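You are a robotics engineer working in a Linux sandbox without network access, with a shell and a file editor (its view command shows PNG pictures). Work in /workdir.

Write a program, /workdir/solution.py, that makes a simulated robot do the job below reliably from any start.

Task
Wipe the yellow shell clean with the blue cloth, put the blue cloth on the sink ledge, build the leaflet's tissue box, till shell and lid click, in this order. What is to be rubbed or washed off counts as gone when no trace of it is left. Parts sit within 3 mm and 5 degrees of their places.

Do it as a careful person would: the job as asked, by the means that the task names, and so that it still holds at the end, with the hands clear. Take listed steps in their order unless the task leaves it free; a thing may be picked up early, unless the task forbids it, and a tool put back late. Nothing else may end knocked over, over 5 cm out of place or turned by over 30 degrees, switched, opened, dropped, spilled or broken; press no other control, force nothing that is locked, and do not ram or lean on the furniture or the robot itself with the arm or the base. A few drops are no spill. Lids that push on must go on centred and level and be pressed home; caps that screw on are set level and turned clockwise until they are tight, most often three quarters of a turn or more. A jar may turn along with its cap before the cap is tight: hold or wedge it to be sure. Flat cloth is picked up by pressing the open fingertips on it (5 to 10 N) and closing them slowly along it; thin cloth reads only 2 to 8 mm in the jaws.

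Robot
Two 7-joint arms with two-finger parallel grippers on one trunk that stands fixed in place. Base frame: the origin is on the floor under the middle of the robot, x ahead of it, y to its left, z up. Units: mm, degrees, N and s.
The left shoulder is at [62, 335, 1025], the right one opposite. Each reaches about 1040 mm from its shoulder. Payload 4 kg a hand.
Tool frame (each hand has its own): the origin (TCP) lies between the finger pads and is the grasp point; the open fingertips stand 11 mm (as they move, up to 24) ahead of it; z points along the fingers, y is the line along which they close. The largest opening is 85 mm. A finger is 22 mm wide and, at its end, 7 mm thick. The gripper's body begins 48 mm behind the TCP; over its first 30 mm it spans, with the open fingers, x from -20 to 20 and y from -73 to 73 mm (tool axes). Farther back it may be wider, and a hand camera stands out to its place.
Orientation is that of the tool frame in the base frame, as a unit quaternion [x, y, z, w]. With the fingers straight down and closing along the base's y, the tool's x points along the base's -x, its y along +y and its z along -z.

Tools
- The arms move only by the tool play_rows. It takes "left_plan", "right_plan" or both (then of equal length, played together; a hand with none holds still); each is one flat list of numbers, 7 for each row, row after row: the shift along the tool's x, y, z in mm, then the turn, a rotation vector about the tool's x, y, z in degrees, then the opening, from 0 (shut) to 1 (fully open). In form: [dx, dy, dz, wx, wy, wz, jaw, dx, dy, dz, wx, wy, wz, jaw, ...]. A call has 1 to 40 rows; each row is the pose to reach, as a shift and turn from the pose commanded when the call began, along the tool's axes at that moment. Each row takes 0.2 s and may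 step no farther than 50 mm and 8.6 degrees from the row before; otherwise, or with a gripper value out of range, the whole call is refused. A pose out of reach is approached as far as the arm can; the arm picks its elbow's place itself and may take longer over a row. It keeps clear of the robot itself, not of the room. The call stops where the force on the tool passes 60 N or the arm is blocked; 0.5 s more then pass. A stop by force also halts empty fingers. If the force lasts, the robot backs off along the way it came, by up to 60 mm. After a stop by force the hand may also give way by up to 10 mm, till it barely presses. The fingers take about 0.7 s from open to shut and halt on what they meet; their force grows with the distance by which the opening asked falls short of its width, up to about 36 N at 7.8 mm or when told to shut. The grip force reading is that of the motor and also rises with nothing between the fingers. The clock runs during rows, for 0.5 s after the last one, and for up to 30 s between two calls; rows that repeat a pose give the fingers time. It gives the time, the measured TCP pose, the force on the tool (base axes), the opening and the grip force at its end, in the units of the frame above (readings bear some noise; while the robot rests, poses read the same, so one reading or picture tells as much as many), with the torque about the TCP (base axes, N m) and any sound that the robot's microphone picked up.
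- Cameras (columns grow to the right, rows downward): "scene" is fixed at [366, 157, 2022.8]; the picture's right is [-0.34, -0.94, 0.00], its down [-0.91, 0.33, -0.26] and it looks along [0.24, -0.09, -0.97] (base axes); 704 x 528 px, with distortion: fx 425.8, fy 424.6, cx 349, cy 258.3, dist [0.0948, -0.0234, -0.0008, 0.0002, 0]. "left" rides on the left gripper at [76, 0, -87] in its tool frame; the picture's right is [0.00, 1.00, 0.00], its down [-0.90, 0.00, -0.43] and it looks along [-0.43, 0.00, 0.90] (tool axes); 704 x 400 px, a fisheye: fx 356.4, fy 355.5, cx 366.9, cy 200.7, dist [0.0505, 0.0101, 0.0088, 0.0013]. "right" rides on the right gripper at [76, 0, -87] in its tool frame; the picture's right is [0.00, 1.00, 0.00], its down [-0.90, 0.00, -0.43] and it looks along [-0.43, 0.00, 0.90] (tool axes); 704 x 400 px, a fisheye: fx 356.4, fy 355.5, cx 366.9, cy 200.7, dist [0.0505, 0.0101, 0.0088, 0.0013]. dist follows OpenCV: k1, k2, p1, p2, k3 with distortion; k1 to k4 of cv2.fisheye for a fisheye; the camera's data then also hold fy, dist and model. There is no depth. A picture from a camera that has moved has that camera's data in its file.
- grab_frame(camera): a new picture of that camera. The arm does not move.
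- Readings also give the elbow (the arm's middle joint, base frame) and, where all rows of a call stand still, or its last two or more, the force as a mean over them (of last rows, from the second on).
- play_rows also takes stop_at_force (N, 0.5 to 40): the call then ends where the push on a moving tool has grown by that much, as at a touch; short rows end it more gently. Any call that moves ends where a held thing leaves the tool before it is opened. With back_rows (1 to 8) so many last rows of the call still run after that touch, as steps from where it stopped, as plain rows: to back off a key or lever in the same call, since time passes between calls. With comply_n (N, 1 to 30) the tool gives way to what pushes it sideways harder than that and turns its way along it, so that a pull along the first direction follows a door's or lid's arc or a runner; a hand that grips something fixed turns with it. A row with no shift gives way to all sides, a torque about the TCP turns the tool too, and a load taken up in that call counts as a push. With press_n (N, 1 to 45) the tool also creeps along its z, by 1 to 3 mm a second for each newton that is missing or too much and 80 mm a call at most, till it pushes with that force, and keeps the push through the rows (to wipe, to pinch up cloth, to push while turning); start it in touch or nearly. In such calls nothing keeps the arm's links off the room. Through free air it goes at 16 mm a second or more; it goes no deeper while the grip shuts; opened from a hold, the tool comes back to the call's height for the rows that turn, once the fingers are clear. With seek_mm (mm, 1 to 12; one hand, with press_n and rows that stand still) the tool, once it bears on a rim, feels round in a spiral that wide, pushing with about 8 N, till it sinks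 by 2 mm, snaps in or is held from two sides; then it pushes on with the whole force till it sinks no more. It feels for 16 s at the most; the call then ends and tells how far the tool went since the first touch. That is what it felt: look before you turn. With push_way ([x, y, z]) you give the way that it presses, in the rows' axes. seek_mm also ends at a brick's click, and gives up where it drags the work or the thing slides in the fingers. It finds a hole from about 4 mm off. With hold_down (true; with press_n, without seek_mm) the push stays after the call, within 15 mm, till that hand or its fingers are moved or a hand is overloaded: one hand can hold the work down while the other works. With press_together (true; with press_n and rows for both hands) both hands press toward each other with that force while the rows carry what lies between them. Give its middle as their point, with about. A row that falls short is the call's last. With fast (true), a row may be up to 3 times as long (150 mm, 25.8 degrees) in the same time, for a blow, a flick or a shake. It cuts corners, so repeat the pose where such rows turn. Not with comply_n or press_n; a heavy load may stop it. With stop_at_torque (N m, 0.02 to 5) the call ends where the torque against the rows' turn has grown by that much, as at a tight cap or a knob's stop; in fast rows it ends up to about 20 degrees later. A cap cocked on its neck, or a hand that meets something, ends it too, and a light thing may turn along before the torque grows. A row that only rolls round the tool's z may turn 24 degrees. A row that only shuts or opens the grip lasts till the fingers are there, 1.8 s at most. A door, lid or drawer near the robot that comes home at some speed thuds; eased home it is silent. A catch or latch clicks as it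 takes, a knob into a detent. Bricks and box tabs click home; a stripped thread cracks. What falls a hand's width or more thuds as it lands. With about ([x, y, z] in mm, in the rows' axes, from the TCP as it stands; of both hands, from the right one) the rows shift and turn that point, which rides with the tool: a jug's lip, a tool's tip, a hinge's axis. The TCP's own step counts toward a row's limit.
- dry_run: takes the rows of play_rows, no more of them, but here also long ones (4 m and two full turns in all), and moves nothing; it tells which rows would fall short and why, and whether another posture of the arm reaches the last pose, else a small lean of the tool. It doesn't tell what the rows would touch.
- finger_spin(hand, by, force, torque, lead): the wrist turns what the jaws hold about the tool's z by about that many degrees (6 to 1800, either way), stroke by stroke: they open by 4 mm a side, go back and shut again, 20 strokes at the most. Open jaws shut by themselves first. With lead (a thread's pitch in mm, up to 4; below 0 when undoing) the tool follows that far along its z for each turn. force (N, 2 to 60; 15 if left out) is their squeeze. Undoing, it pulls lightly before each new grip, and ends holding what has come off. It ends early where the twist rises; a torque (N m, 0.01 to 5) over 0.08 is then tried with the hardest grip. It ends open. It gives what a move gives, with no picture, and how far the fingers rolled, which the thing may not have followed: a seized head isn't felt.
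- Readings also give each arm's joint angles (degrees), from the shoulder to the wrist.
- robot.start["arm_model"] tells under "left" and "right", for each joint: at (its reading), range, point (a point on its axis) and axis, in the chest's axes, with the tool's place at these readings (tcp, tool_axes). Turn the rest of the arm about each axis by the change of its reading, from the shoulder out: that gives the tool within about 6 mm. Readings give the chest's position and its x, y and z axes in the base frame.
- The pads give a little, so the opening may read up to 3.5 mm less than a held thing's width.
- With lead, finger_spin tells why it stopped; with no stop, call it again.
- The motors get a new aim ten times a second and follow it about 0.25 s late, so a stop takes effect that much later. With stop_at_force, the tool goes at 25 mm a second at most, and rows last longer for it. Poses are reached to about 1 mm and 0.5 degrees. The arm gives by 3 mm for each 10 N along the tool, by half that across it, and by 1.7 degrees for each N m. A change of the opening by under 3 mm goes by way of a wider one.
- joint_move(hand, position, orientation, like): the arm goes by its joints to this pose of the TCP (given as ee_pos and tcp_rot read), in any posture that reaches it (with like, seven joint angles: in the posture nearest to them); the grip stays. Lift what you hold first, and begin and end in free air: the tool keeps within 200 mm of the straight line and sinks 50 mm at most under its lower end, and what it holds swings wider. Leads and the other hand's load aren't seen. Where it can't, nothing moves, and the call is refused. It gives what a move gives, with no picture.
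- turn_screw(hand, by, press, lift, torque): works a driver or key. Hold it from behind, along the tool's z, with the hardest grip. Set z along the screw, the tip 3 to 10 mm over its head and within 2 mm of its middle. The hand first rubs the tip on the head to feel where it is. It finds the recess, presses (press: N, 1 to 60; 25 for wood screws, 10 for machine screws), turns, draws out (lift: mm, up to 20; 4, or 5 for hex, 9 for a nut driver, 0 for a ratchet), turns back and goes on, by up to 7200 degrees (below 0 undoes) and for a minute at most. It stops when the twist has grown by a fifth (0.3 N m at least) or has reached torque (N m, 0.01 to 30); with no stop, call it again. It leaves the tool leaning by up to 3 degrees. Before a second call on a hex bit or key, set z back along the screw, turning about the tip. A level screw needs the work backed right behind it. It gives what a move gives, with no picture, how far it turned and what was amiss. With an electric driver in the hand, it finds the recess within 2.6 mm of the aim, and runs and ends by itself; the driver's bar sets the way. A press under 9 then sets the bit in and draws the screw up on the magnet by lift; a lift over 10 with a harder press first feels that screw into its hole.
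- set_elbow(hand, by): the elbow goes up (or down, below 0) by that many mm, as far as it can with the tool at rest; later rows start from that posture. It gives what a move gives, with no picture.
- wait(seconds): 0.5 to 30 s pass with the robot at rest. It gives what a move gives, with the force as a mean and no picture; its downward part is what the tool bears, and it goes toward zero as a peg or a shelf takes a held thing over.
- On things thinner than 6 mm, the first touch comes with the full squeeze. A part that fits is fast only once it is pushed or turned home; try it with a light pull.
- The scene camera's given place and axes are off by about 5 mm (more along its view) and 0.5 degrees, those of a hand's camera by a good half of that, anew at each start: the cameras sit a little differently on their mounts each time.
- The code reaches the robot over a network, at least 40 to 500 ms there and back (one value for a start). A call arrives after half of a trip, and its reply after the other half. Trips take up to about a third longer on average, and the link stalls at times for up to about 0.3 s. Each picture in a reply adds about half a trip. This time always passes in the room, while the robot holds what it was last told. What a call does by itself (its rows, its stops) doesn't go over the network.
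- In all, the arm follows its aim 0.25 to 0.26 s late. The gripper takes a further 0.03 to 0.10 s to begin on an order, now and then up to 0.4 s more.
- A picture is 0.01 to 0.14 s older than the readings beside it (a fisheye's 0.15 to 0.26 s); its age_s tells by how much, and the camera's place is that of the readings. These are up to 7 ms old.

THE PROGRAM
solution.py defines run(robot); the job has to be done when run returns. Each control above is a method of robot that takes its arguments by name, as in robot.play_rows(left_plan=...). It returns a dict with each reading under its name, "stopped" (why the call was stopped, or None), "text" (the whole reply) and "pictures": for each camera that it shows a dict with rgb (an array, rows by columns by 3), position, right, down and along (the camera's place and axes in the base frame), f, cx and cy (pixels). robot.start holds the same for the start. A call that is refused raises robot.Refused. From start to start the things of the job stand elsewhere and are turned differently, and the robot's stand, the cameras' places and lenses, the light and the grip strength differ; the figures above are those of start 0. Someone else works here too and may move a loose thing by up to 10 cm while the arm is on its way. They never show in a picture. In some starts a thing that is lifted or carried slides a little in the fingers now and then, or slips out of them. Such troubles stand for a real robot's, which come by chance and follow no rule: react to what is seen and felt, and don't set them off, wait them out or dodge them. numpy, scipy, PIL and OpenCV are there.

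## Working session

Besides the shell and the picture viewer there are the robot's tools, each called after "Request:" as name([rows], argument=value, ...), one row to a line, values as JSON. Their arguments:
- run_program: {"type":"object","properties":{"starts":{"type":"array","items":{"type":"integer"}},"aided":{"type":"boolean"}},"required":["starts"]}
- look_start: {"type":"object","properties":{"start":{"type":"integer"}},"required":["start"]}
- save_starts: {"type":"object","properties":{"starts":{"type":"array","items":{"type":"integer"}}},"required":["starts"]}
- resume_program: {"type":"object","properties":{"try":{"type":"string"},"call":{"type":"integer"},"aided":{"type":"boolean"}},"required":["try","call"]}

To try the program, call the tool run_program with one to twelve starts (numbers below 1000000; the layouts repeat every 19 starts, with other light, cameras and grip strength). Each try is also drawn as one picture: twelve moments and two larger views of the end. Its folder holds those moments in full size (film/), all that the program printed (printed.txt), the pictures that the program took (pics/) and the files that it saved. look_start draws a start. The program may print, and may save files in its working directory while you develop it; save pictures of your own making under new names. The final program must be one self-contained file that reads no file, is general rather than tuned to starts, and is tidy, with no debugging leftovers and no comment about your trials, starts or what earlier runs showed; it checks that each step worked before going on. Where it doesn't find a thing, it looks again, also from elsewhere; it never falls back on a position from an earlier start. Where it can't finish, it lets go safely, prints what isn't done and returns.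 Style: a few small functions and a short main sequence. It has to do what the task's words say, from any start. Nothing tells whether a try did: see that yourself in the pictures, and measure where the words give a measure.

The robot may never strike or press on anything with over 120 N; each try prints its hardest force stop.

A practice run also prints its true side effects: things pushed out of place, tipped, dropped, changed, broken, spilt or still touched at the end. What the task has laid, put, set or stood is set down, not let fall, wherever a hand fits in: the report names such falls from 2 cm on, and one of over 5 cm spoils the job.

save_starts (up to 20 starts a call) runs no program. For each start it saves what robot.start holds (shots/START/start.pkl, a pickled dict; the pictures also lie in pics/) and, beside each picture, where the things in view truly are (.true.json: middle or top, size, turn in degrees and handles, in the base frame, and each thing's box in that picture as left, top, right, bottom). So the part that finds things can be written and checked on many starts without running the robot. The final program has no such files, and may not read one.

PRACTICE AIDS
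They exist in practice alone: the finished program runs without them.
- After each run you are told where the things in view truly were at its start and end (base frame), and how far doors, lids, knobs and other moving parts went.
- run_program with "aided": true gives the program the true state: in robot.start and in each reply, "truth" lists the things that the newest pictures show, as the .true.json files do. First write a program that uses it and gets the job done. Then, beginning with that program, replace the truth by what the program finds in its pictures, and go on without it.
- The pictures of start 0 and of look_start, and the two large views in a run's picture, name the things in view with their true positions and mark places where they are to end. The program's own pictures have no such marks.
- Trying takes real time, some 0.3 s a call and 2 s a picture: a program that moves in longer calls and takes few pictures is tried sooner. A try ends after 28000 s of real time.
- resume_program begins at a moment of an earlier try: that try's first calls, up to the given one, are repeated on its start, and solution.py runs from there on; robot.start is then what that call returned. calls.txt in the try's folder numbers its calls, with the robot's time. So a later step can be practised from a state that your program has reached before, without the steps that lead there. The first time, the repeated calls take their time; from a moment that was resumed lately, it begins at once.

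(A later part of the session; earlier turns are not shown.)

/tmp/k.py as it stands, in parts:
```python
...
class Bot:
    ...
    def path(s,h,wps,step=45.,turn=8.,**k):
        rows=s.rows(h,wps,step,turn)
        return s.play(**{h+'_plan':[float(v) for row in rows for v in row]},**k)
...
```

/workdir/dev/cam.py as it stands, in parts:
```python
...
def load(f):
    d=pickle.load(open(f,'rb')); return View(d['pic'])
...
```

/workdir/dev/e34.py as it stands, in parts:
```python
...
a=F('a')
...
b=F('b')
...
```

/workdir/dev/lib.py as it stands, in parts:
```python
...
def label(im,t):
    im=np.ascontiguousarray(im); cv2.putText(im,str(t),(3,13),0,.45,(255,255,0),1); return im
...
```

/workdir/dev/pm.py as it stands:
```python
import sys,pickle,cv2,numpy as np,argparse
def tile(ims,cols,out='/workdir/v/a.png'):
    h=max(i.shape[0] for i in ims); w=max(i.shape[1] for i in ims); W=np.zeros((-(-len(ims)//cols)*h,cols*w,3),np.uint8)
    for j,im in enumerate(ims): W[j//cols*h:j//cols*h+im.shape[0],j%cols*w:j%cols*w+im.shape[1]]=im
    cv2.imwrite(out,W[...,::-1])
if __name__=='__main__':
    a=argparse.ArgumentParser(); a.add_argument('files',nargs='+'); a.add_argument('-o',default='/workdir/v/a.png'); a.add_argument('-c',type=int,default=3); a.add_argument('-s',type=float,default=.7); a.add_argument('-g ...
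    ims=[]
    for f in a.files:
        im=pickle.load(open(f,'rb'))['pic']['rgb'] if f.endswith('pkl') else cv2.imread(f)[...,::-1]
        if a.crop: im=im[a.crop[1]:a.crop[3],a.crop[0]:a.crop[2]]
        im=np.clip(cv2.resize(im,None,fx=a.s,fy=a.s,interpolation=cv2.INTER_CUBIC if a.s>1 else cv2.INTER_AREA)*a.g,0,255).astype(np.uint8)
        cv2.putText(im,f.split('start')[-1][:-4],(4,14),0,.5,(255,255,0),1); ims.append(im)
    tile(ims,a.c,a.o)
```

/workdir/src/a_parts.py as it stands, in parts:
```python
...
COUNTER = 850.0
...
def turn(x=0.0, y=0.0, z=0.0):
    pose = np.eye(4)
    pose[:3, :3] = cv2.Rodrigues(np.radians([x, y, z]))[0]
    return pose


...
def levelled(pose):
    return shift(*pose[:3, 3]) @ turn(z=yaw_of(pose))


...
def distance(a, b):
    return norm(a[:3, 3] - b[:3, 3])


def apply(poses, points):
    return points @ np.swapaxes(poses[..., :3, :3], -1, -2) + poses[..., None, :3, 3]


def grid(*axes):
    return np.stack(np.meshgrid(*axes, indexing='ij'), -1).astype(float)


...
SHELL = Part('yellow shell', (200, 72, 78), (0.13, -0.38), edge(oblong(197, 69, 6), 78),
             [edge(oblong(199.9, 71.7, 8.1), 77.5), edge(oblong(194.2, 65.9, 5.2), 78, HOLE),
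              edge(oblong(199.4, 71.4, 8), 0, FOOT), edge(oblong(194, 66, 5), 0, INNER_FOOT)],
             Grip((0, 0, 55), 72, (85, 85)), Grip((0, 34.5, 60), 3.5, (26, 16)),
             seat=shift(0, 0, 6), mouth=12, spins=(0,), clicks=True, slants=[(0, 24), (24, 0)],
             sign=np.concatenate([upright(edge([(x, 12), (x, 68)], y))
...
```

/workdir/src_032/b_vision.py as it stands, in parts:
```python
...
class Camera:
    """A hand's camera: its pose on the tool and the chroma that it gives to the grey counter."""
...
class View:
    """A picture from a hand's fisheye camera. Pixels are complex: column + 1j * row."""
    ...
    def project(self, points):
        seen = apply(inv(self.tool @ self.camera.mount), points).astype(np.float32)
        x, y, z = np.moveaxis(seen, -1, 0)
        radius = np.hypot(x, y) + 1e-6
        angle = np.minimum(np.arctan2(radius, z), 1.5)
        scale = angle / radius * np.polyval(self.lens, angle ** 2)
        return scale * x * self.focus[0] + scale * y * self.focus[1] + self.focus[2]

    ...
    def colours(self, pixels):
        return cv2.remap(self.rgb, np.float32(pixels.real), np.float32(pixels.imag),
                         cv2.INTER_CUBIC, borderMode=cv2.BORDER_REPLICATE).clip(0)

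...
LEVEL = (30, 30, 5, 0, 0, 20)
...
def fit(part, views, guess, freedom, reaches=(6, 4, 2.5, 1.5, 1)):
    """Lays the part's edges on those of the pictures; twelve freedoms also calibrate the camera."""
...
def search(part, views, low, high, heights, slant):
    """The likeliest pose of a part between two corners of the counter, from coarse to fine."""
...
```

View /workdir/runs/032_start135/film.png

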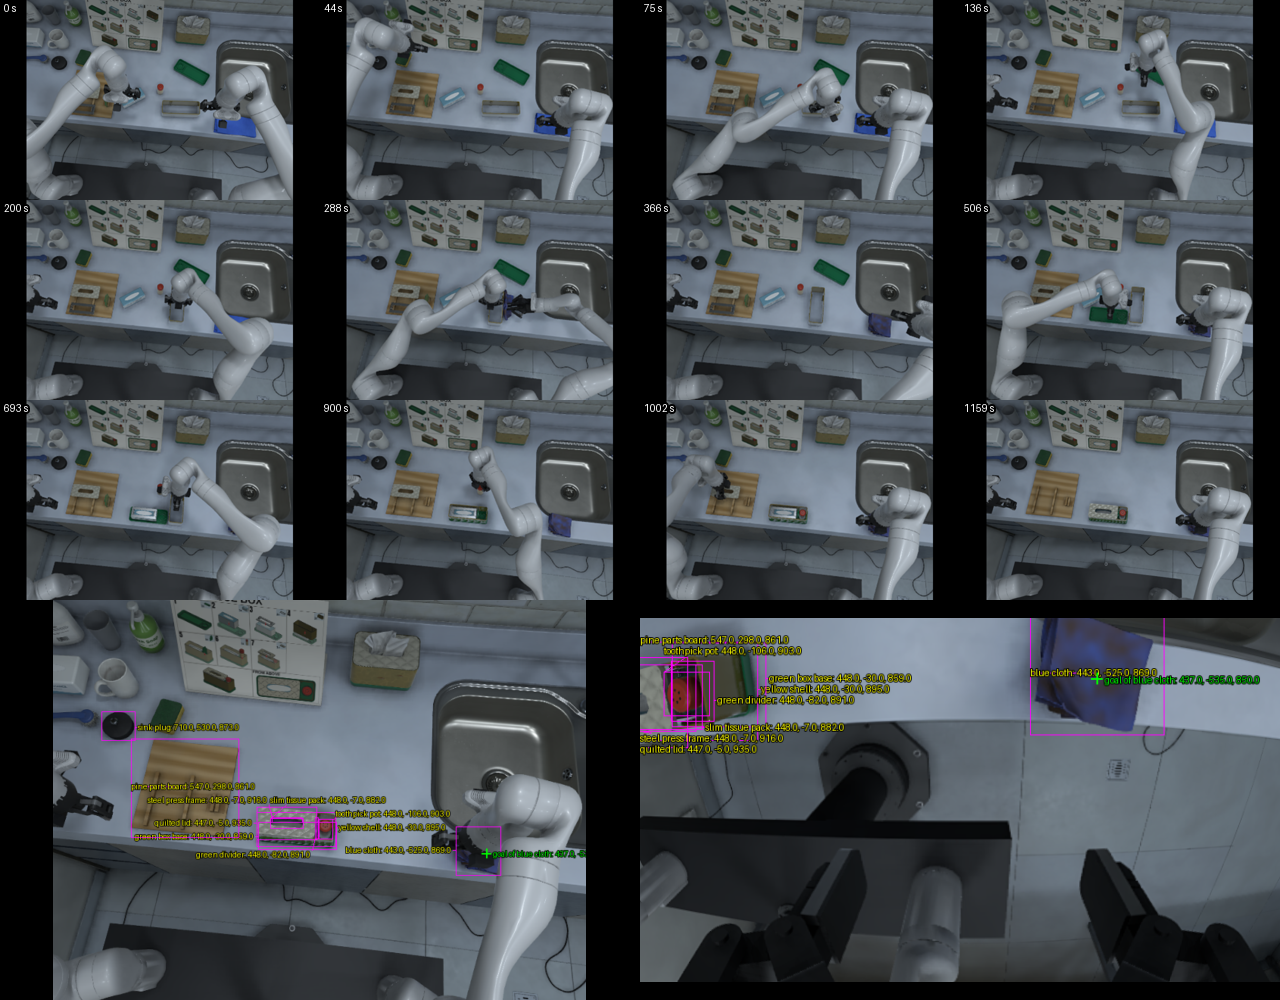

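```bash
cd /workdir; ls runs/032_start124/pics | grep png | tr '\n' ' '; echo; head -c 600 runs/032_start124/pics/$(ls runs/032_start124/pics | grep json | tail -1); echo; sed -n 1,5p runs/032_start124/calls.txt | cut -c1-200; grep -c . runs/032_start124/calls.txt; grep -n "grab_frame" runs/032_start124/calls.txt | head -30 | cut -c1-100
```

```text
000_left.png 000_right.png 000_scene.png 007_right.png 011_right.png 015_right.png 020_left.png 024_left.png 028_left.png 032_left.png 036_left.png 039_left.png 043_left.png 049_right.png 053_right.png 056_right.png 060_right.png 064_right.png 068_right.png 071_right.png 075_right.png 078_right.png 082_right.png 086_right.png 089_right.png 106_right.png 117_left.png 120_left.png 132_right.png 161_right.png 165_right.png 168_right.png 171_right.png 174_right.png 178_right.png 181_right.png 184_right.png 204_left.png 207_left.png 211_left.png 214_left.png 217_left.png 220_left.png 236_left.png 246_left.png 249_left.png 252_left.png 255_left.png 259_left.png 262_left.png 281_left.png 295_left.png 298_left.png 302_right.png 305_right.png 309_right.png 312_right.png 323_right.png 335_right.png 351_left.png 354_left.png 357_left.png 360_left.png 387_left.png 390_left.png 400_right.png 404_right.png 407_right.png 410_right.png 431_right.png 444_right.png 447_right.png 452_left.png 455_left.png 458_left.png 461_left.png 476_left.png 
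{"position": [659.3, -44.5, 1086.2], "right": [-0.4904, -0.8715, 0.0001], "down": [-0.7854, 0.442, 0.4334], "along": [-0.3777, 0.2124, -0.9012], "f": 356.4, "cx": 366.9, "cy": 200.7, "fy": 355.5, "dist": [0.0505, 0.0101, 0.0088, 0.0013], "model": "fisheye", "age_s": 0.171}
1 7.2 s joint_move
2 15.1 s joint_move
3 16.9 s play_rows
4 18.4 s wait
5 18.6 s grab_frame
439
5:5 18.6 s grab_frame
8:8 24.4 s grab_frame
11:11 28.3 s grab_frame
15:15 38.1 s grab_frame
18:18 42.1 s grab_frame
21:21 51.0 s grab_frame
24:24 56.6 s grab_frame
27:27 60.3 s grab_frame
30:30 64.1 s grab_frame
33:33 69.7 s grab_frame
37:37 82.7 s grab_frame
40:40 88.3 s grab_frame
43:43 92.0 s grab_frame
46:46 95.8 s grab_frame
49:49 101.3 s grab_frame
52:52 124.8 s grab_frame
55:55 128.2 s grab_frame
58:58 134.2 s grab_frame
61:61 137.5 s grab_frame
64:64 144.9 s grab_frame
67:67 153.2 s grab_frame
70:70 159.6 s grab_frame
84:84 182.9 s grab_frame
93:93 206.4 s grab_frame
96:96 212.2 s grab_frame
106:106 230.7 s grab_frame
131:131 312.3 s grab_frame
134:134 317.0 s grab_frame
137:137 320.4 s grab_frame
140:140 326.4 s grab_frame
```

```bash
cd /workdir/dev; cat > walls.py <<'E'
from lib import *
def views_of(run):
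    F=sorted(f for f in glob.glob(f'/workdir/runs/{run}/pics/*.png') if not os.path.basename(f).startswith('000'))
    F.sort(key=lambda f:int(os.path.basename(f).split('_')[0])); return [(f,json.load(open(f[:-3]+'json'))) for f in F]
def mk(f,pic):
    pic['rgb']=cv2.imread(f)[...,::-1]; C=Camera(pic,np.eye(4)); T=C.mount@inv(NOM); C=Camera(pic,T); return View(pic,C,T,85)
def tool(pic): return Camera(pic,np.eye(4)).mount@inv(NOM)
rows=[]
for run in sys.argv[1:]:
    V=views_of(run); T=[tool(p) for _,p in V]; groups=[]
    for i in range(len(V)-3):
        d=[distance(T[i+a],T[i+b]) for a,b in ((0,1),(2,3),(0,2),(1,3))]
        if len({V[i+k][0].split('_')[-1] for k in range(4)})==1 and abs(d[0]-66)<22 and abs(d[1]-66)<22 and abs(d[2]-280)<50 and abs(d[3]-410)<60: groups.append(i)
    ims=[]
    for i,walls in ((groups[0],(0,2)),(groups[-1],(0,2))):
        mid=np.mean([T[i+k][:2,3] for k in range(4)],0); vs=[mk(*V[i+k]) for k in range(4)]
        P=search(SHELL,vs,mid-70,mid+70,[COUNTER],np.eye(4))
        for k in walls:
            face=min((P,P@turn(z=180)),key=lambda f:(inv(f)@T[i+k])[1,3]); face=fit(SHELL,vs[k:k+2],levelled(face),LEVEL)
            pts=apply(face,grid(np.arange(-100,100,.65),[-36],np.arange(78,0,-.65))[:,0]).transpose(1,0,2); im=vs[k].colours(vs[k].project(pts))
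            ims.append(label(np.clip(im*125/np.median(im),0,255).astype(np.uint8),'%s %s'%(run[-3:],'before' if i==groups[0] else 'after x%d'%(len(groups)-1))))
    rows.append(np.hstack(ims)); print(run,groups)
cv2.imwrite('/workdir/v/a.png',np.vstack(rows)[...,::-1])
E
OMP_NUM_THREADS=1 timeout 550 python3 walls.py $(for s in $(seq 124 135); do echo 032_start$s; done)
```

```text
032_start124 [15, 27]
032_start125 [15, 30]
032_start126 [15, 27]
032_start127 [17, 29, 38]
032_start128 [17, 29, 57, 59]
032_start129 [15, 35]
032_start130 [15, 27]
032_start131 [15, 35]
032_start132 [15, 32]
032_start133 [15, 27]
032_start134 [15, 27]
032_start135 [15, 27]
```

View /workdir/v/a.png

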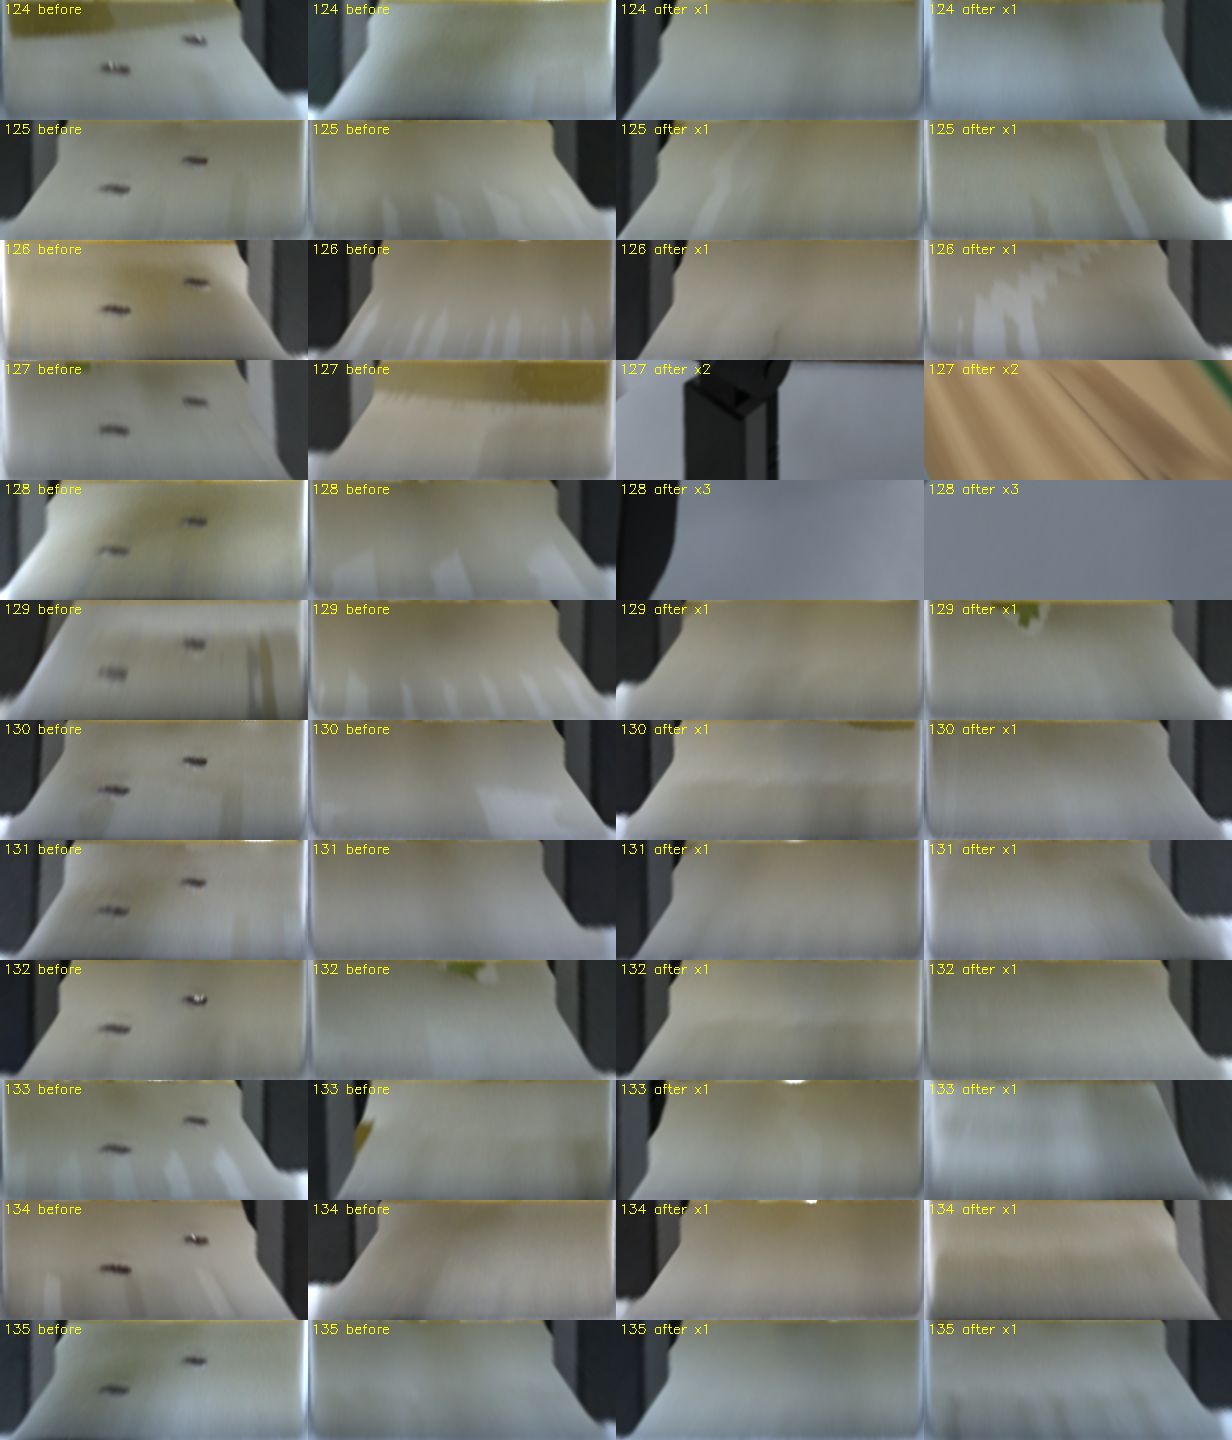

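```bash
cd /workdir/dev; sed -e 's/(groups\[-1\],(0,2))/(groups[1],(0,2))/' -e "s/'after x%d'%(len(groups)-1)/'after'/" walls.py > walls2.py; OMP_NUM_THREADS=1 timeout 550 python3 walls2.py 032_start127 032_start128; cd ..; python3 - <<'E'
import cv2,numpy as np
a=cv2.imread('v/a.png'); ims=[]
for s in range(124,136):
    im=cv2.imread(f'runs/032_start{s}/film.png')[615:985,640:1280]; im=cv2.resize(im,(410,237),interpolation=cv2.INTER_AREA); cv2.putText(im,str(s),(5,228),0,.7,(0,255,255),2); ims.append(im)
g=np.vstack([np.hstack(ims[i:i+3]) for i in range(0,12,3)]); cv2.imwrite('v/b.png',np.vstack([a[:,:1230],g]))
E
```

```text
032_start127 [17, 29, 38]
032_start128 [17, 29, 57, 59]
```

View /workdir/v/b.png

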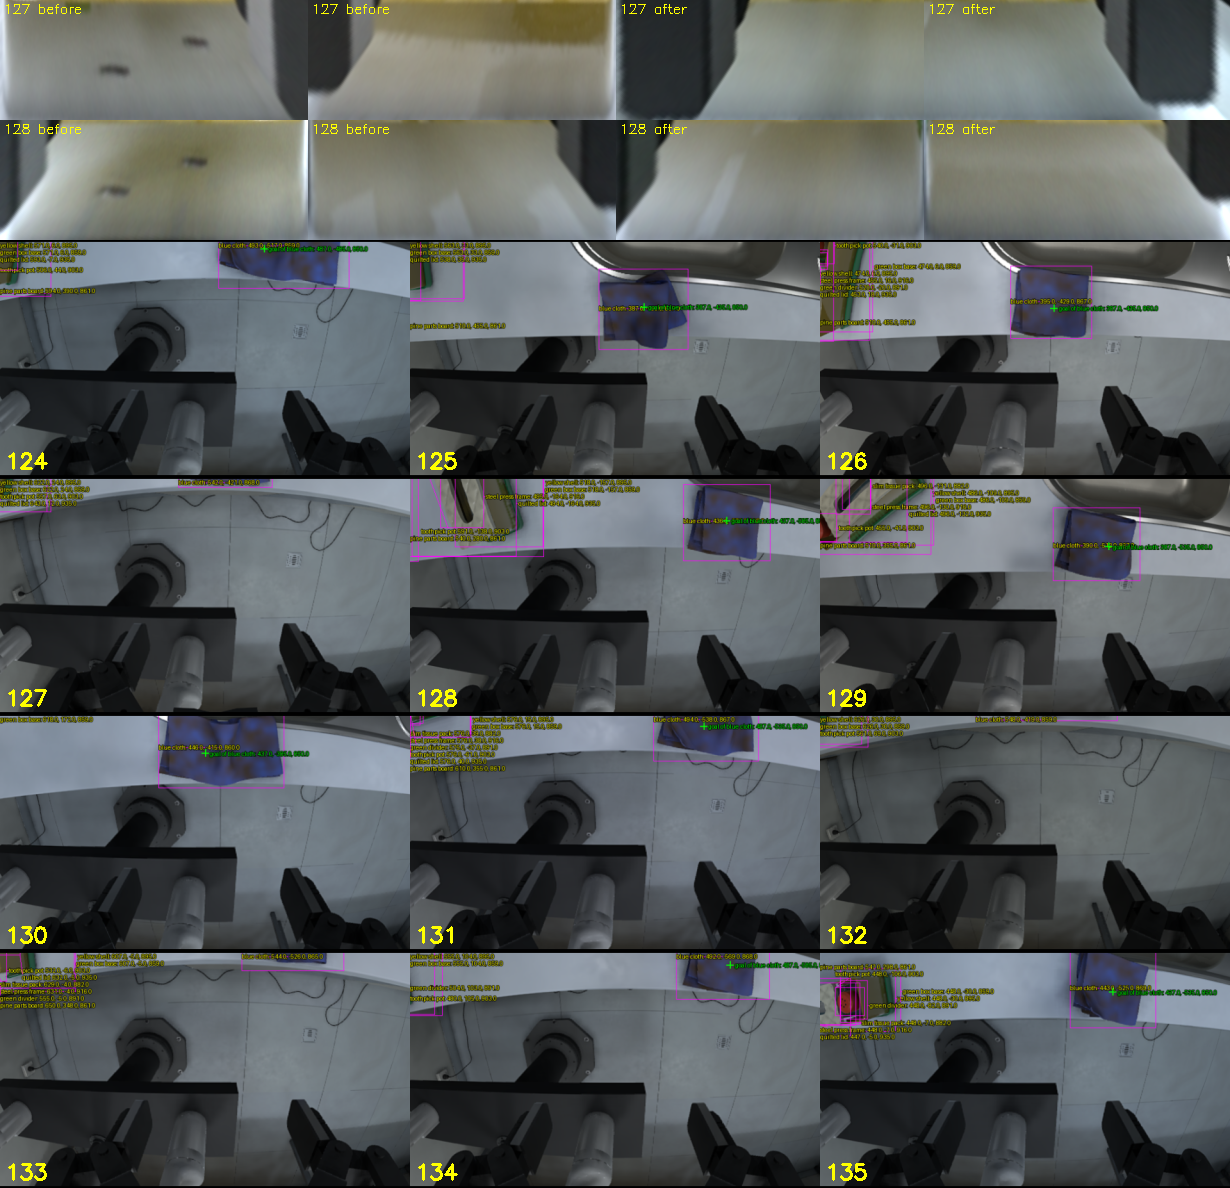

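Request:
run_program(starts=[136,137,138,139,140,141,142,143,144,145,146,147])

```text
start 136: the program ran to its end; ended at 762 s after 435 calls; force stops 0; side effects: none; picture: runs/033_start136/film.png
truly, at the start (base frame, mm): blue cloth middle [394.0, -453.0, 856.0], its own corners [[345.0, -340.0, 851.0], [347.0, -358.0, 860.0], [361.0, -343.0, 857.0], [359.0, -348.0, 855.0]], 27% lying open; yellow shell middle [405.0, -165.0, 889.0], turned -72.0 degrees; sink ledge top [387.0, -485.0, 850.0], turned -90.0 degrees; green box base middle [609.0, -106.0, 859.0], turned -6.0 degrees; slim tissue pack middle [614.0, 298.0, 884.0], turned 6.0 degrees; steel press frame middle [410.0, 440.0, 880.0], turned -90.0 degrees; green divider middle [465.0, 313.0, 894.0], turned -90.0 degrees; toothpick pot middle [618.0, -10.0, 897.0], turned -28.0 degrees; quilted lid middle [508.0, 440.0, 879.0], turned -90.0 degrees; pine parts board middle [510.0, 405.0, 861.0], turned -90.0 degrees
truly, at the end (base frame, mm): blue cloth middle [397.0, -476.0, 868.0], its own corners [[353.0, -402.0, 862.0], [366.0, -424.0, 899.0], [375.0, -410.0, 886.0], [366.0, -411.0, 878.0]], 16% lying open; yellow shell middle [474.0, -244.0, 889.0], turned 15.0 degrees; sink ledge top [387.0, -485.0, 850.0], turned -90.0 degrees; green box base middle [475.0, 21.0, 859.0], turned -75.0 degrees; slim tissue pack middle [468.0, 44.0, 882.0], turned -74.0 degrees; steel press frame middle [495.0, 83.0, 897.0], turned 111.0 degrees; green divider middle [465.0, 313.0, 894.0], turned -90.0 degrees; toothpick pot middle [618.0, -10.0, 897.0], turned -28.0 degrees; quilted lid middle [508.0, 440.0, 879.0], turned -90.0 degrees; pine parts board middle [510.0, 405.0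, 861.0], turned -90.0 degrees; sponge middle [705.0, 445.0, 866.0]; sink plug middle [660.0, 580.0, 873.0], turned -90.0 degrees
truly, parts that move: towel dispenser cover turns from 0 (shut) to 80 (open) degrees: 0 at the start, 0 to 0 on the way, 0 at the end; soap pump slides from 0 (shut) to 14 (open) mm: -0 at the start, -0 to -0 on the way, -0 at the end
steel frame: it slipped out of the fingers; trying again
yellow shell: it would not go in; trying again
steel frame: it is not where it was; trying again
Stopped: the steel frame is not to be seen. Not done: building the box.

start 137: the program ran to its end; ended at 968 s after 485 calls; force stops 0; side effects: none; picture: runs/033_start137/film.png
truly, at the start (base frame, mm): blue cloth middle [444.0, -403.0, 856.0], its own corners [[395.0, -290.0, 851.0], [397.0, -308.0, 860.0], [411.0, -293.0, 857.0], [409.0, -298.0, 855.0]], 27% lying open; yellow shell middle [468.0, -139.0, 889.0], turned -83.0 degrees; sink ledge top [437.0, -435.0, 850.0], turned -90.0 degrees; green box base middle [703.0, -44.0, 859.0], turned 174.0 degrees; slim tissue pack middle [518.0, 132.0, 876.0], turned -33.0 degrees; steel press frame middle [449.0, 450.0, 880.0], turned -92.0 degrees; green divider middle [499.0, 321.0, 894.0], turned -92.0 degrees; toothpick pot middle [498.0, 12.0, 897.0], turned -65.0 degrees; quilted lid middle [547.0, 447.0, 879.0], turned -92.0 degrees; pine parts board middle [548.0, 411.0, 861.0], turned -92.0 degrees
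truly, at the end (base frame, mm): blue cloth middle [444.0, -427.0, 868.0], its own corners [[395.0, -354.0, 860.0], [400.0, -379.0, 886.0], [413.0, -362.0, 875.0], [405.0, -366.0, 876.0]], 16% lying open; yellow shell middle [648.0, 39.0, 895.0], turned -136.0 degrees; sink ledge top [437.0, -435.0, 850.0], turned -90.0 degrees; green box base middle [648.0, 39.0, 859.0], turned -136.0 degrees; slim tissue pack middle [665.0, 56.0, 882.0], turned 44.0 degrees; steel press frame middle [664.0, 55.0, 916.0], turned -136.0 degrees; green divider middle [611.0, 3.0, 891.0], turned -136.0 degrees; toothpick pot middle [595.0, -13.0, 903.0], turned 11.0 degrees; quilted lid middle [666.0, 57.0, 935.0], turned -136.0 degrees; pine parts board middle [548.0, 411.0, 861.0], turned -92.0 degrees
truly, parts that move: towel dispenser cover turns from 0 (shut) to 80 (open) degrees: 0 at the start, 0 to 0 on the way, 0 at the end
yellow shell: the views of the shell disagree; trying again
green base: it is not where it was; trying again

start 138: the program ran to its end; ended at 859 s after 442 calls; force stops 0; side effects: none; picture: runs/033_start138/film.png
truly, at the start (base frame, mm): blue cloth middle [444.0, -453.0, 856.0], its own corners [[395.0, -340.0, 851.0], [397.0, -358.0, 860.0], [411.0, -343.0, 857.0], [409.0, -348.0, 855.0]], 27% lying open; yellow shell middle [505.0, -138.0, 889.0], turned -42.0 degrees; sink ledge top [437.0, -485.0, 850.0], turned -90.0 degrees; green box base middle [686.0, -136.0, 859.0], turned 90.0 degrees; slim tissue pack middle [582.0, 121.0, 876.0], turned 160.0 degrees; steel press frame middle [460.0, 440.0, 880.0], turned -90.0 degrees; green divider middle [515.0, 313.0, 894.0], turned -90.0 degrees; toothpick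 pot middle [557.0, 17.0, 897.0], turned -178.0 degrees; quilted lid middle [558.0, 440.0, 879.0], turned -90.0 degrees; pine parts board middle [560.0, 405.0, 861.0], turned -90.0 degrees
truly, at the end (base frame, mm): blue cloth middle [445.0, -477.0, 867.0], its own corners [[401.0, -400.0, 855.0], [407.0, -423.0, 876.0], [420.0, -410.0, 866.0], [412.0, -411.0, 865.0]], 17% lying open; yellow shell middle [525.0, -99.0, 895.0], turned 165.0 degrees; sink ledge top [437.0, -485.0, 850.0], turned -90.0 degrees; green box base middle [525.0, -99.0, 859.0], turned 165.0 degrees; slim tissue pack middle [548.0, -105.0, 882.0], turned 165.0 degrees; steel press frame middle [547.0, -105.0, 916.0], turned 165.0 degrees; green divider middle [474.0, -86.0, 891.0], turned 165.0 degrees; toothpick pot middle [451.0, -79.0, 903.0], turned -115.0 degrees; quilted lid middle [549.0, -106.0, 935.0], turned 165.0 degrees; pine parts board middle [560.0, 405.0, 861.0], turned -90.0 degrees
truly, parts that move: towel dispenser cover turns from 0 (shut) to 80 (open) degrees: 0 at the start, 0 to 0 on the way, 0 at the end; soap pump slides from 0 (shut) to 14 (open) mm: -0 at the start, -0 to -0 on the way, -0 at the end; left top drawer slides from 0 (shut) to 400 (open) mm: 0 at the start, 0 to 0 on the way, 0 at the end

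start 139: the program ran to its end; ended at 882 s after 452 calls; force stops 0; side effects: none; picture: runs/033_start139/film.png
truly, at the start (base frame, mm): blue cloth middle [594.0, -553.0, 856.0], its own corners [[545.0, -440.0, 851.0], [547.0, -458.0, 860.0], [561.0, -443.0, 857.0], [559.0, -448.0, 855.0]], 27% lying open; yellow shell middle [671.0, -224.0, 889.0], turned -164.0 degrees; sink ledge top [587.0, -585.0, 850.0], turned -90.0 degrees; green box base middle [733.0, 55.0, 859.0], turned 162.0 degrees; slim tissue pack middle [810.0, 340.0, 884.0], turned -90.0 degrees; steel press frame middle [610.0, 340.0, 880.0], turned -90.0 degrees; green divider middle [665.0, 213.0, 894.0], turned -90.0 degrees; toothpick pot middle [665.0, -357.0, 897.0], turned -80.0 degrees; quilted lid middle [708.0, 340.0, 879.0], turned -90.0 degrees; pine parts board middle [710.0, 305.0, 861.0], turned -90.0 degrees
truly, at the end (base frame, mm): blue cloth middle [591.0, -612.0, 861.0], its own corners [[559.0, -513.0, 858.0], [555.0, -522.0, 870.0], [572.0, -510.0, 869.0], [566.0, -519.0, 865.0]], 24% lying open; yellow shell middle [702.0, -138.0, 889.0], turned 75.0 degrees; sink ledge top [587.0, -585.0, 850.0], turned -90.0 degrees; green box base middle [748.0, 98.0, 864.0], turned 127.0 degrees; slim tissue pack middle [810.0, 340.0, 884.0], turned -90.0 degrees; steel press frame middle [610.0, 340.0, 880.0], turned -90.0 degrees; green divider middle [665.0, 213.0, 894.0], turned -90.0 degrees; toothpick pot middle [665.0, -357.0, 897.0], turned -80.0 degrees; quilted lid middle [708.0, 340.0, 879.0], turned -90.0 degrees; pine parts board middle [710.0, 305.0, 861.0], turned -90.0 degrees
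truly, parts that move: towel dispenser cover turns from 0 (shut) to 80 (open) degrees: 0 at the start, 0 to 0 on the way, 0 at the end; soap pump slides from 0 (shut) to 14 (open) mm: -0 at the start, -0 to -0 on the way, -0 at the end
green base: it slipped out of the fingers; trying again
green base: the fingers met something; trying again
green base: the fingers met something; trying again
green base: the fingers met something; trying again
green base: the fingers met something; trying again
green base: the fingers met something; trying again
green base: the fingers met something; trying again
green base: the fingers met something; trying again
Stopped: the green base could not be handled. Not done: building the box.

start 140: the program ran to its end; ended at 766 s after 430 calls; force stops 0; side effects: none; picture: runs/033_start140/film.png
truly, at the start (base frame, mm): blue cloth middle [444.0, -403.0, 856.0], its own corners [[395.0, -290.0, 851.0], [397.0, -308.0, 860.0], [411.0, -293.0, 857.0], [409.0, -298.0, 855.0]], 27% lying open; yellow shell middle [552.0, -34.0, 889.0], turned 41.0 degrees; sink ledge top [437.0, -435.0, 850.0], turned -90.0 degrees; green box base middle [692.0, 187.0, 859.0], turned -80.0 degrees; slim tissue pack middle [493.0, 213.0, 876.0], turned 139.0 degrees; steel press frame middle [460.0, 490.0, 880.0], turned -90.0 degrees; green divider middle [515.0, 363.0, 894.0], turned -90.0 degrees; toothpick pot middle [698.0, 5.0, 897.0], turned -110.0 degrees; quilted lid middle [558.0, 490.0, 879.0], turned -90.0 degrees; pine parts board middle [560.0, 455.0, 861.0], turned -90.0 degrees
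truly, at the end (base frame, mm): blue cloth middle [447.0, -422.0, 869.0], its own corners [[410.0, -394.0, 851.0], [413.0, -383.0, 910.0], [416.0, -357.0, 878.0], [411.0, -360.0, 877.0]], 15% lying open; yellow shell middle [526.0, 26.0, 895.0], turned -165.0 degrees; sink ledge top [437.0, -435.0, 850.0], turned -90.0 degrees; green box base middle [526.0, 26.0, 859.0], turned -165.0 degrees; slim tissue pack middle [550.0, 31.0, 882.0], turned -165.0 degrees; steel press frame middle [549.0, 32.0, 916.0], turned -165.0 degrees; green divider middle [476.0, 13.0, 891.0], turned -165.0 degrees; toothpick pot middle [453.0, 6.0, 903.0], turned -64.0 degrees; quilted lid middle [551.0, 32.0, 935.0], turned -165.0 degrees; pine parts board middle [560.0, 455.0, 861.0], turned -90.0 degrees
truly, parts that move: towel dispenser cover turns from 0 (shut) to 80 (open) degrees: 0 at the start, 0 to 0 on the way, 0 at the end; soap pump slides from 0 (shut) to 14 (open) mm: -0 at the start, -0 to -0 on the way, -0 at the end
yellow shell: it is not where it was; trying again

start 141: the program ran to its end; ended at 798 s after 450 calls; force stops 0; side effects: none; picture: runs/033_start141/film.png
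truly, at the start (base frame, mm): blue cloth middle [444.0, -553.0, 856.0], its own corners [[395.0, -440.0, 851.0], [397.0, -458.0, 860.0], [411.0, -443.0, 857.0], [409.0, -448.0, 855.0]], 27% lying open; yellow shell middle [567.0, -326.0, 889.0], turned -106.0 degrees; sink ledge top [437.0, -585.0, 850.0], turned -90.0 degrees; green box base middle [570.0, -6.0, 859.0], turned 53.0 degrees; slim tissue pack middle [642.0, 332.0, 884.0], turned -91.0 degrees; steel press frame middle [442.0, 336.0, 880.0], turned -91.0 degrees; green divider middle [494.0, 208.0, 894.0], turned -91.0 degrees; toothpick pot middle [708.0, -316.0, 897.0], turned 48.0 degrees; quilted lid middle [540.0, 334.0, 879.0], turned -91.0 degrees; pine parts board middle [541.0, 299.0, 861.0], turned -91.0 degrees; tissue box leaflet middle [947.0, 114.0, 983.0], turned -83.0 degrees
truly, at the end (base frame, mm): blue cloth middle [442.0, -569.0, 869.0], its own corners [[396.0, -514.0, 851.0], [404.0, -518.0, 900.0], [417.0, -503.0, 892.0], [405.0, -507.0, 879.0]], 16% lying open; yellow shell middle [569.0, -6.0, 895.0], turned 53.0 degrees; sink ledge top [437.0, -585.0, 850.0], turned -90.0 degrees; green box base middle [569.0, -6.0, 859.0], turned 53.0 degrees; slim tissue pack middle [555.0, -26.0, 882.0], turned -127.0 degrees; steel press frame middle [557.0, -23.0, 916.0], turned -127.0 degrees; green divider middle [601.0, 35.0, 891.0], turned -127.0 degrees; toothpick pot middle [616.0, 54.0, 903.0], turned -111.0 degrees; quilted lid middle [554.0, -26.0, 935.0], turned -127.0 degrees; pine parts board middle [541.0, 299.0, 861.0], turned -91.0 degrees; sink plug middle [710.0, 480.0, 873.0], turned -90.0 degrees
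truly, parts that move: towel dispenser cover turns from 0 (shut) to 80 (open) degrees: 0 at the start, 0 to 0 on the way, 0 at the end; soap pump slides from 0 (shut) to 14 (open) mm: -0 at the start, -0 to -0 on the way, -0 at the end

start 142: the program ran to its end; ended at 844 s after 467 calls; force stops 0; side effects: none; picture: runs/033_start142/film.png
truly, at the start (base frame, mm): blue cloth middle [394.0, -403.0, 856.0], its own corners [[345.0, -290.0, 851.0], [347.0, -308.0, 860.0], [361.0, -293.0, 857.0], [359.0, -298.0, 855.0]], 27% lying open; yellow shell middle [493.0, -109.0, 889.0], turned -75.0 degrees; sink ledge top [387.0, -435.0, 850.0], turned -90.0 degrees; green box base middle [511.0, 101.0, 859.0], turned -173.0 degrees; slim tissue pack middle [457.0, 253.0, 876.0], turned 76.0 degrees; steel press frame middle [410.0, 490.0, 880.0], turned -90.0 degrees; green divider middle [465.0, 363.0, 894.0], turned -90.0 degrees; toothpick pot middle [623.0, -159.0, 897.0], turned -17.0 degrees; quilted lid middle [508.0, 490.0, 879.0], turned -90.0 degrees; pine parts board middle [510.0, 455.0, 861.0], turned -90.0 degrees; tissue box leaflet middle [850.0, 194.0, 983.0], turned -89.0 degrees
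truly, at the end (base frame, mm): blue cloth middle [395.0, -422.0, 868.0], its own corners [[355.0, -347.0, 868.0], [356.0, -372.0, 897.0], [364.0, -355.0, 883.0], [363.0, -358.0, 880.0]], 16% lying open; yellow shell middle [473.0, 22.0, 895.0], turned -165.0 degrees; sink ledge top [387.0, -435.0, 850.0], turned -90.0 degrees; green box base middle [473.0, 22.0, 859.0], turned -165.0 degrees; slim tissue pack middle [495.0, 28.0, 882.0], turned 15.0 degrees; steel press frame middle [495.0, 27.0, 916.0], turned -165.0 degrees; green divider middle [423.0, 8.0, 891.0], turned -165.0 degrees; toothpick pot middle [400.0, 3.0, 903.0], turned 44.0 degrees; quilted lid middle [497.0, 28.0, 935.0], turned -165.0 degrees; pine parts board middle [510.0, 455.0, 861.0], turned -90.0 degrees; sponge middle [705.0, 495.0, 866.0]; sink plug middle [660.0, 630.0, 873.0], turned -90.0 degrees
truly, parts that move: towel dispenser cover turns from 0 (shut) to 80 (open) degrees: 0 at the start, 0 to 0 on the way, 0 at the end; soap pump slides from 0 (shut) to 14 (open) mm: -0 at the start, -0 to -0 on the way, -0 at the end; left top drawer slides from 0 (shut) to 400 (open) mm: 0 at the start, 0 to 0 on the way, 0 at the end

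start 143: the program ran to its end; ended at 794 s after 429 calls; force stops 0; side effects: none; picture: runs/033_start143/film.png
truly, at the start (base frame, mm): blue cloth middle [494.0, -453.0, 856.0], its own corners [[445.0, -340.0, 851.0], [447.0, -358.0, 860.0], [461.0, -343.0, 857.0], [459.0, -348.0, 855.0]], 27% lying open; yellow shell middle [495.0, -4.0, 889.0], turned -86.0 degrees; sink ledge top [487.0, -485.0, 850.0], turned -90.0 degrees; green box base middle [675.0, -60.0, 859.0], turned -137.0 degrees; slim tissue pack middle [690.0, 150.0, 876.0], turned 64.0 degrees; steel press frame middle [492.0, 419.0, 880.0], turned -87.0 degrees; green divider middle [554.0, 295.0, 894.0], turned -87.0 degrees; toothpick pot middle [559.0, -233.0, 897.0], turned -78.0 degrees; quilted lid middle [590.0, 425.0, 879.0], turned -87.0 degrees; pine parts board middle [594.0, 390.0, 861.0], turned -87.0 degrees
truly, at the end (base frame, mm): blue cloth middle [495.0, -485.0, 865.0], its own corners [[450.0, -409.0, 853.0], [452.0, -425.0, 866.0], [465.0, -414.0, 856.0], [457.0, -420.0, 858.0]], 17% lying open; yellow shell middle [575.0, 4.0, 895.0], turned 150.0 degrees; sink ledge top [487.0, -485.0, 850.0], turned -90.0 degrees; green box base middle [575.0, 4.0, 859.0], turned 150.0 degrees; slim tissue pack middle [595.0, -8.0, 882.0], turned -30.0 degrees; steel press frame middle [596.0, -8.0, 916.0], turned 150.0 degrees; green divider middle [530.0, 29.0, 891.0], turned 150.0 degrees; toothpick pot middle [510.0, 42.0, 903.0], turned -56.0 degrees; quilted lid middle [597.0, -9.0, 935.0], turned 150.0 degrees; pine parts board middle [594.0, 390.0, 861.0], turned -87.0 degrees
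truly, parts that move: towel dispenser cover turns from 0 (shut) to 80 (open) degrees: 0 at the start, 0 to 0 on the way, 0 at the end; tap spout turns from 0 (shut) to 100 (open) degrees: 0 at the start, 0 to 0 on the way, 0 at the end; tap lever turns from 0 (shut) to 24 (open) degrees: -0 at the start, -0 to -0 on the way, -0 at the end

start 144: the program ran to its end; ended at 775 s after 462 calls; force stops 0; side effects: none; picture: runs/033_start144/film.png
truly, at the start (base frame, mm): blue cloth middle [394.0, -403.0, 856.0], its own corners [[345.0, -290.0, 851.0], [347.0, -308.0, 860.0], [361.0, -293.0, 857.0], [359.0, -298.0, 855.0]], 27% lying open; yellow shell middle [445.0, -184.0, 889.0], turned 74.0 degrees; sink ledge top [387.0, -435.0, 850.0], turned -90.0 degrees; green box base middle [563.0, 34.0, 859.0], turned -4.0 degrees; slim tissue pack middle [609.0, 217.0, 876.0], turned -48.0 degrees; steel press frame middle [410.0, 490.0, 880.0], turned -90.0 degrees; green divider middle [465.0, 363.0, 894.0], turned -90.0 degrees; toothpick pot middle [566.0, -182.0, 897.0], turned 179.0 degrees; quilted lid middle [508.0, 490.0, 879.0], turned -90.0 degrees
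truly, at the end (base frame, mm): blue cloth middle [393.0, -424.0, 868.0], its own corners [[352.0, -352.0, 852.0], [354.0, -370.0, 880.0], [366.0, -358.0, 870.0], [358.0, -364.0, 863.0]], 15% lying open; yellow shell middle [562.0, 33.0, 895.0], turned -4.0 degrees; sink ledge top [387.0, -435.0, 850.0], turned -90.0 degrees; green box base middle [562.0, 33.0, 859.0], turned -4.0 degrees; slim tissue pack middle [539.0, 35.0, 882.0], turned -4.0 degrees; steel press frame middle [539.0, 35.0, 916.0], turned 177.0 degrees; green divider middle [613.0, 29.0, 891.0], turned 176.0 degrees; toothpick pot middle [638.0, 28.0, 903.0], turned -180.0 degrees; quilted lid middle [537.0, 34.0, 935.0], turned 176.0 degrees; pine parts board middle [510.0, 455.0, 861.0], turned -90.0 degrees; sponge middle [705.0, 495.0, 866.0]
truly, parts that move: towel dispenser cover turns from 0 (shut) to 80 (open) degrees: 0 at the start, 0 to 0 on the way, 0 at the end; left top drawer slides from 0 (shut) to 400 (open) mm: 0 at the start, 0 to 0 on the way, 0 at the end

start 145: the program ran to its end; ended at 866 s after 451 calls; force stops 0; side effects: none; picture: runs/033_start145/film.png
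truly, at the start (base frame, mm): blue cloth middle [394.0, -403.0, 856.0], its own corners [[345.0, -290.0, 851.0], [347.0, -308.0, 860.0], [361.0, -293.0, 857.0], [359.0, -298.0, 855.0]], 27% lying open; yellow shell middle [512.0, -93.0, 889.0], turned 143.0 degrees; sink ledge top [387.0, -435.0, 850.0], turned -90.0 degrees; green box base middle [429.0, 189.0, 859.0], turned -85.0 degrees; slim tissue pack middle [616.0, 297.0, 881.0], turned 138.0 degrees; steel press frame middle [410.0, 490.0, 880.0], turned -90.0 degrees; green divider middle [465.0, 363.0, 894.0], turned -90.0 degrees; toothpick pot middle [539.0, 129.0, 897.0], turned -17.0 degrees; quilted lid middle [508.0, 490.0, 879.0], turned -90.0 degrees; pine parts board middle [510.0, 455.0, 861.0], turned -90.0 degrees
truly, at the end (base frame, mm): blue cloth middle [395.0, -425.0, 867.0], its own corners [[354.0, -353.0, 871.0], [354.0, -378.0, 891.0], [369.0, -360.0, 885.0], [365.0, -366.0, 883.0]], 16% lying open; yellow shell middle [477.0, 10.0, 895.0], turned 165.0 degrees; sink ledge top [387.0, -435.0, 850.0], turned -90.0 degrees; green box base middle [477.0, 10.0, 859.0], turned 165.0 degrees; slim tissue pack middle [501.0, 3.0, 882.0], turned 165.0 degrees; steel press frame middle [500.0, 3.0, 916.0], turned 166.0 degrees; green divider middle [427.0, 23.0, 891.0], turned 165.0 degrees; toothpick pot middle [405.0, 29.0, 903.0], turned 40.0 degrees; quilted lid middle [501.0, 4.0, 935.0], turned 165.0 degrees; pine parts board middle [510.0, 455.0, 861.0], turned -90.0 degrees; sponge middle [705.0, 495.0, 866.0]; sink plug middle [660.0, 630.0, 873.0], turned -90.0 degrees
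truly, parts that move: soap pump slides from 0 (shut) to 14 (open) mm: -0 at the start, -0 to -0 on the way, -0 at the end; left top drawer slides from 0 (shut) to 400 (open) mm: 0 at the start, 0 to 0 on the way, 0 at the end

start 146: the program ran to its end; ended at 364 s after 182 calls; force stops 0; side effects: none; picture: runs/033_start146/film.png
truly, at the start (base frame, mm): blue cloth middle [544.0, -403.0, 856.0], its own corners [[495.0, -290.0, 851.0], [497.0, -308.0, 860.0], [511.0, -293.0, 857.0], [509.0, -298.0, 855.0]], 27% lying open; yellow shell middle [539.0, 66.0, 889.0], turned 88.0 degrees; sink ledge top [537.0, -435.0, 850.0], turned -90.0 degrees; green box base middle [705.0, 62.0, 859.0], turned 43.0 degrees; slim tissue pack middle [804.0, 308.0, 881.0], turned 118.0 degrees; steel press frame middle [542.0, 465.0, 880.0], turned -90.0 degrees; green divider middle [596.0, 338.0, 894.0], turned -90.0 degrees; toothpick pot middle [709.0, -119.0, 897.0], turned -28.0 degrees; quilted lid middle [640.0, 465.0, 879.0], turned -90.0 degrees; pine parts board middle [641.0, 430.0, 861.0], turned -90.0 degrees
truly, at the end (base frame, mm): blue cloth middle [540.0, -448.0, 864.0], its own corners [[485.0, -359.0, 856.0], [492.0, -380.0, 870.0], [505.0, -361.0, 870.0], [494.0, -369.0, 860.0]], 21% lying open; yellow shell middle [609.0, -197.0, 889.0], turned -14.0 degrees; sink ledge top [537.0, -435.0, 850.0], turned -90.0 degrees; green box base middle [705.0, 62.0, 859.0], turned 43.0 degrees; slim tissue pack middle [804.0, 308.0, 881.0], turned 118.0 degrees; steel press frame middle [542.0, 465.0, 880.0], turned -90.0 degrees; green divider middle [596.0, 338.0, 894.0], turned -90.0 degrees; toothpick pot middle [709.0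, -119.0, 897.0], turned -28.0 degrees; quilted lid middle [640.0, 465.0, 879.0], turned -90.0 degrees; pine parts board middle [641.0, 430.0, 861.0], turned -90.0 degrees
truly, parts that move: towel dispenser cover turns from 0 (shut) to 80 (open) degrees: 0 at the start, 0 to 0 on the way, 0 at the end
Stopped: the cloth is not to be seen. Not done: putting the cloth on the ledge, building the box.

start 147: the program ran to its end; ended at 1160 s after 532 calls; force stops 0; side effects: none; picture: runs/033_start147/film.png
truly, at the start (base frame, mm): blue cloth middle [444.0, -553.0, 856.0], its own corners [[395.0, -440.0, 851.0], [397.0, -458.0, 860.0], [411.0, -443.0, 857.0], [409.0, -448.0, 855.0]], 27% lying open; yellow shell middle [514.0, -117.0, 889.0], turned 100.0 degrees; sink ledge top [437.0, -585.0, 850.0], turned -90.0 degrees; green box base middle [690.0, -37.0, 859.0], turned 111.0 degrees; slim tissue pack middle [675.0, 143.0, 882.0], turned 17.0 degrees; steel press frame middle [440.0, 315.0, 880.0], turned -90.0 degrees; green divider middle [495.0, 188.0, 894.0], turned -90.0 degrees; toothpick pot middle [474.0, -346.0, 897.0], turned -176.0 degrees; quilted lid middle [538.0, 315.0, 879.0], turned -90.0 degrees; pine parts board middle [540.0, 280.0, 861.0], turned -90.0 degrees; sponge middle [755.0, 345.0, 866.0]
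truly, at the end (base frame, mm): blue cloth middle [443.0, -579.0, 865.0], its own corners [[400.0, -500.0, 853.0], [401.0, -517.0, 880.0], [414.0, -502.0, 869.0], [415.0, -520.0, 863.0]], 18% lying open; yellow shell middle [522.0, -172.0, 895.0], turned -1.0 degrees; sink ledge top [437.0, -585.0, 850.0], turned -90.0 degrees; green box base middle [522.0, -172.0, 859.0], turned 0.0 degrees; slim tissue pack middle [499.0, -172.0, 882.0], turned 0.0 degrees; steel press frame middle [499.0, -172.0, 916.0], turned 0.0 degrees; green divider middle [573.0, -173.0, 891.0], turned -1.0 degrees; toothpick pot middle [598.0, -173.0, 903.0], turned -168.0 degrees; quilted lid middle [497.0, -172.0, 935.0], turned -1.0 degrees; pine parts board middle [540.0, 280.0, 861.0], turned -90.0 degrees; sink plug middle [710.0, 480.0, 873.0], turned -90.0 degrees
truly, parts that move: towel dispenser cover turns from 0 (shut) to 80 (open) degrees: 0 at the start, 0 to 0 on the way, 0 at the end; soap pump slides from 0 (shut) to 14 (open) mm: -0 at the start, -0 to -0 on the way, -0 at the end
green base: it slipped out of the fingers; trying again
green base: it is not where it was; trying again
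```

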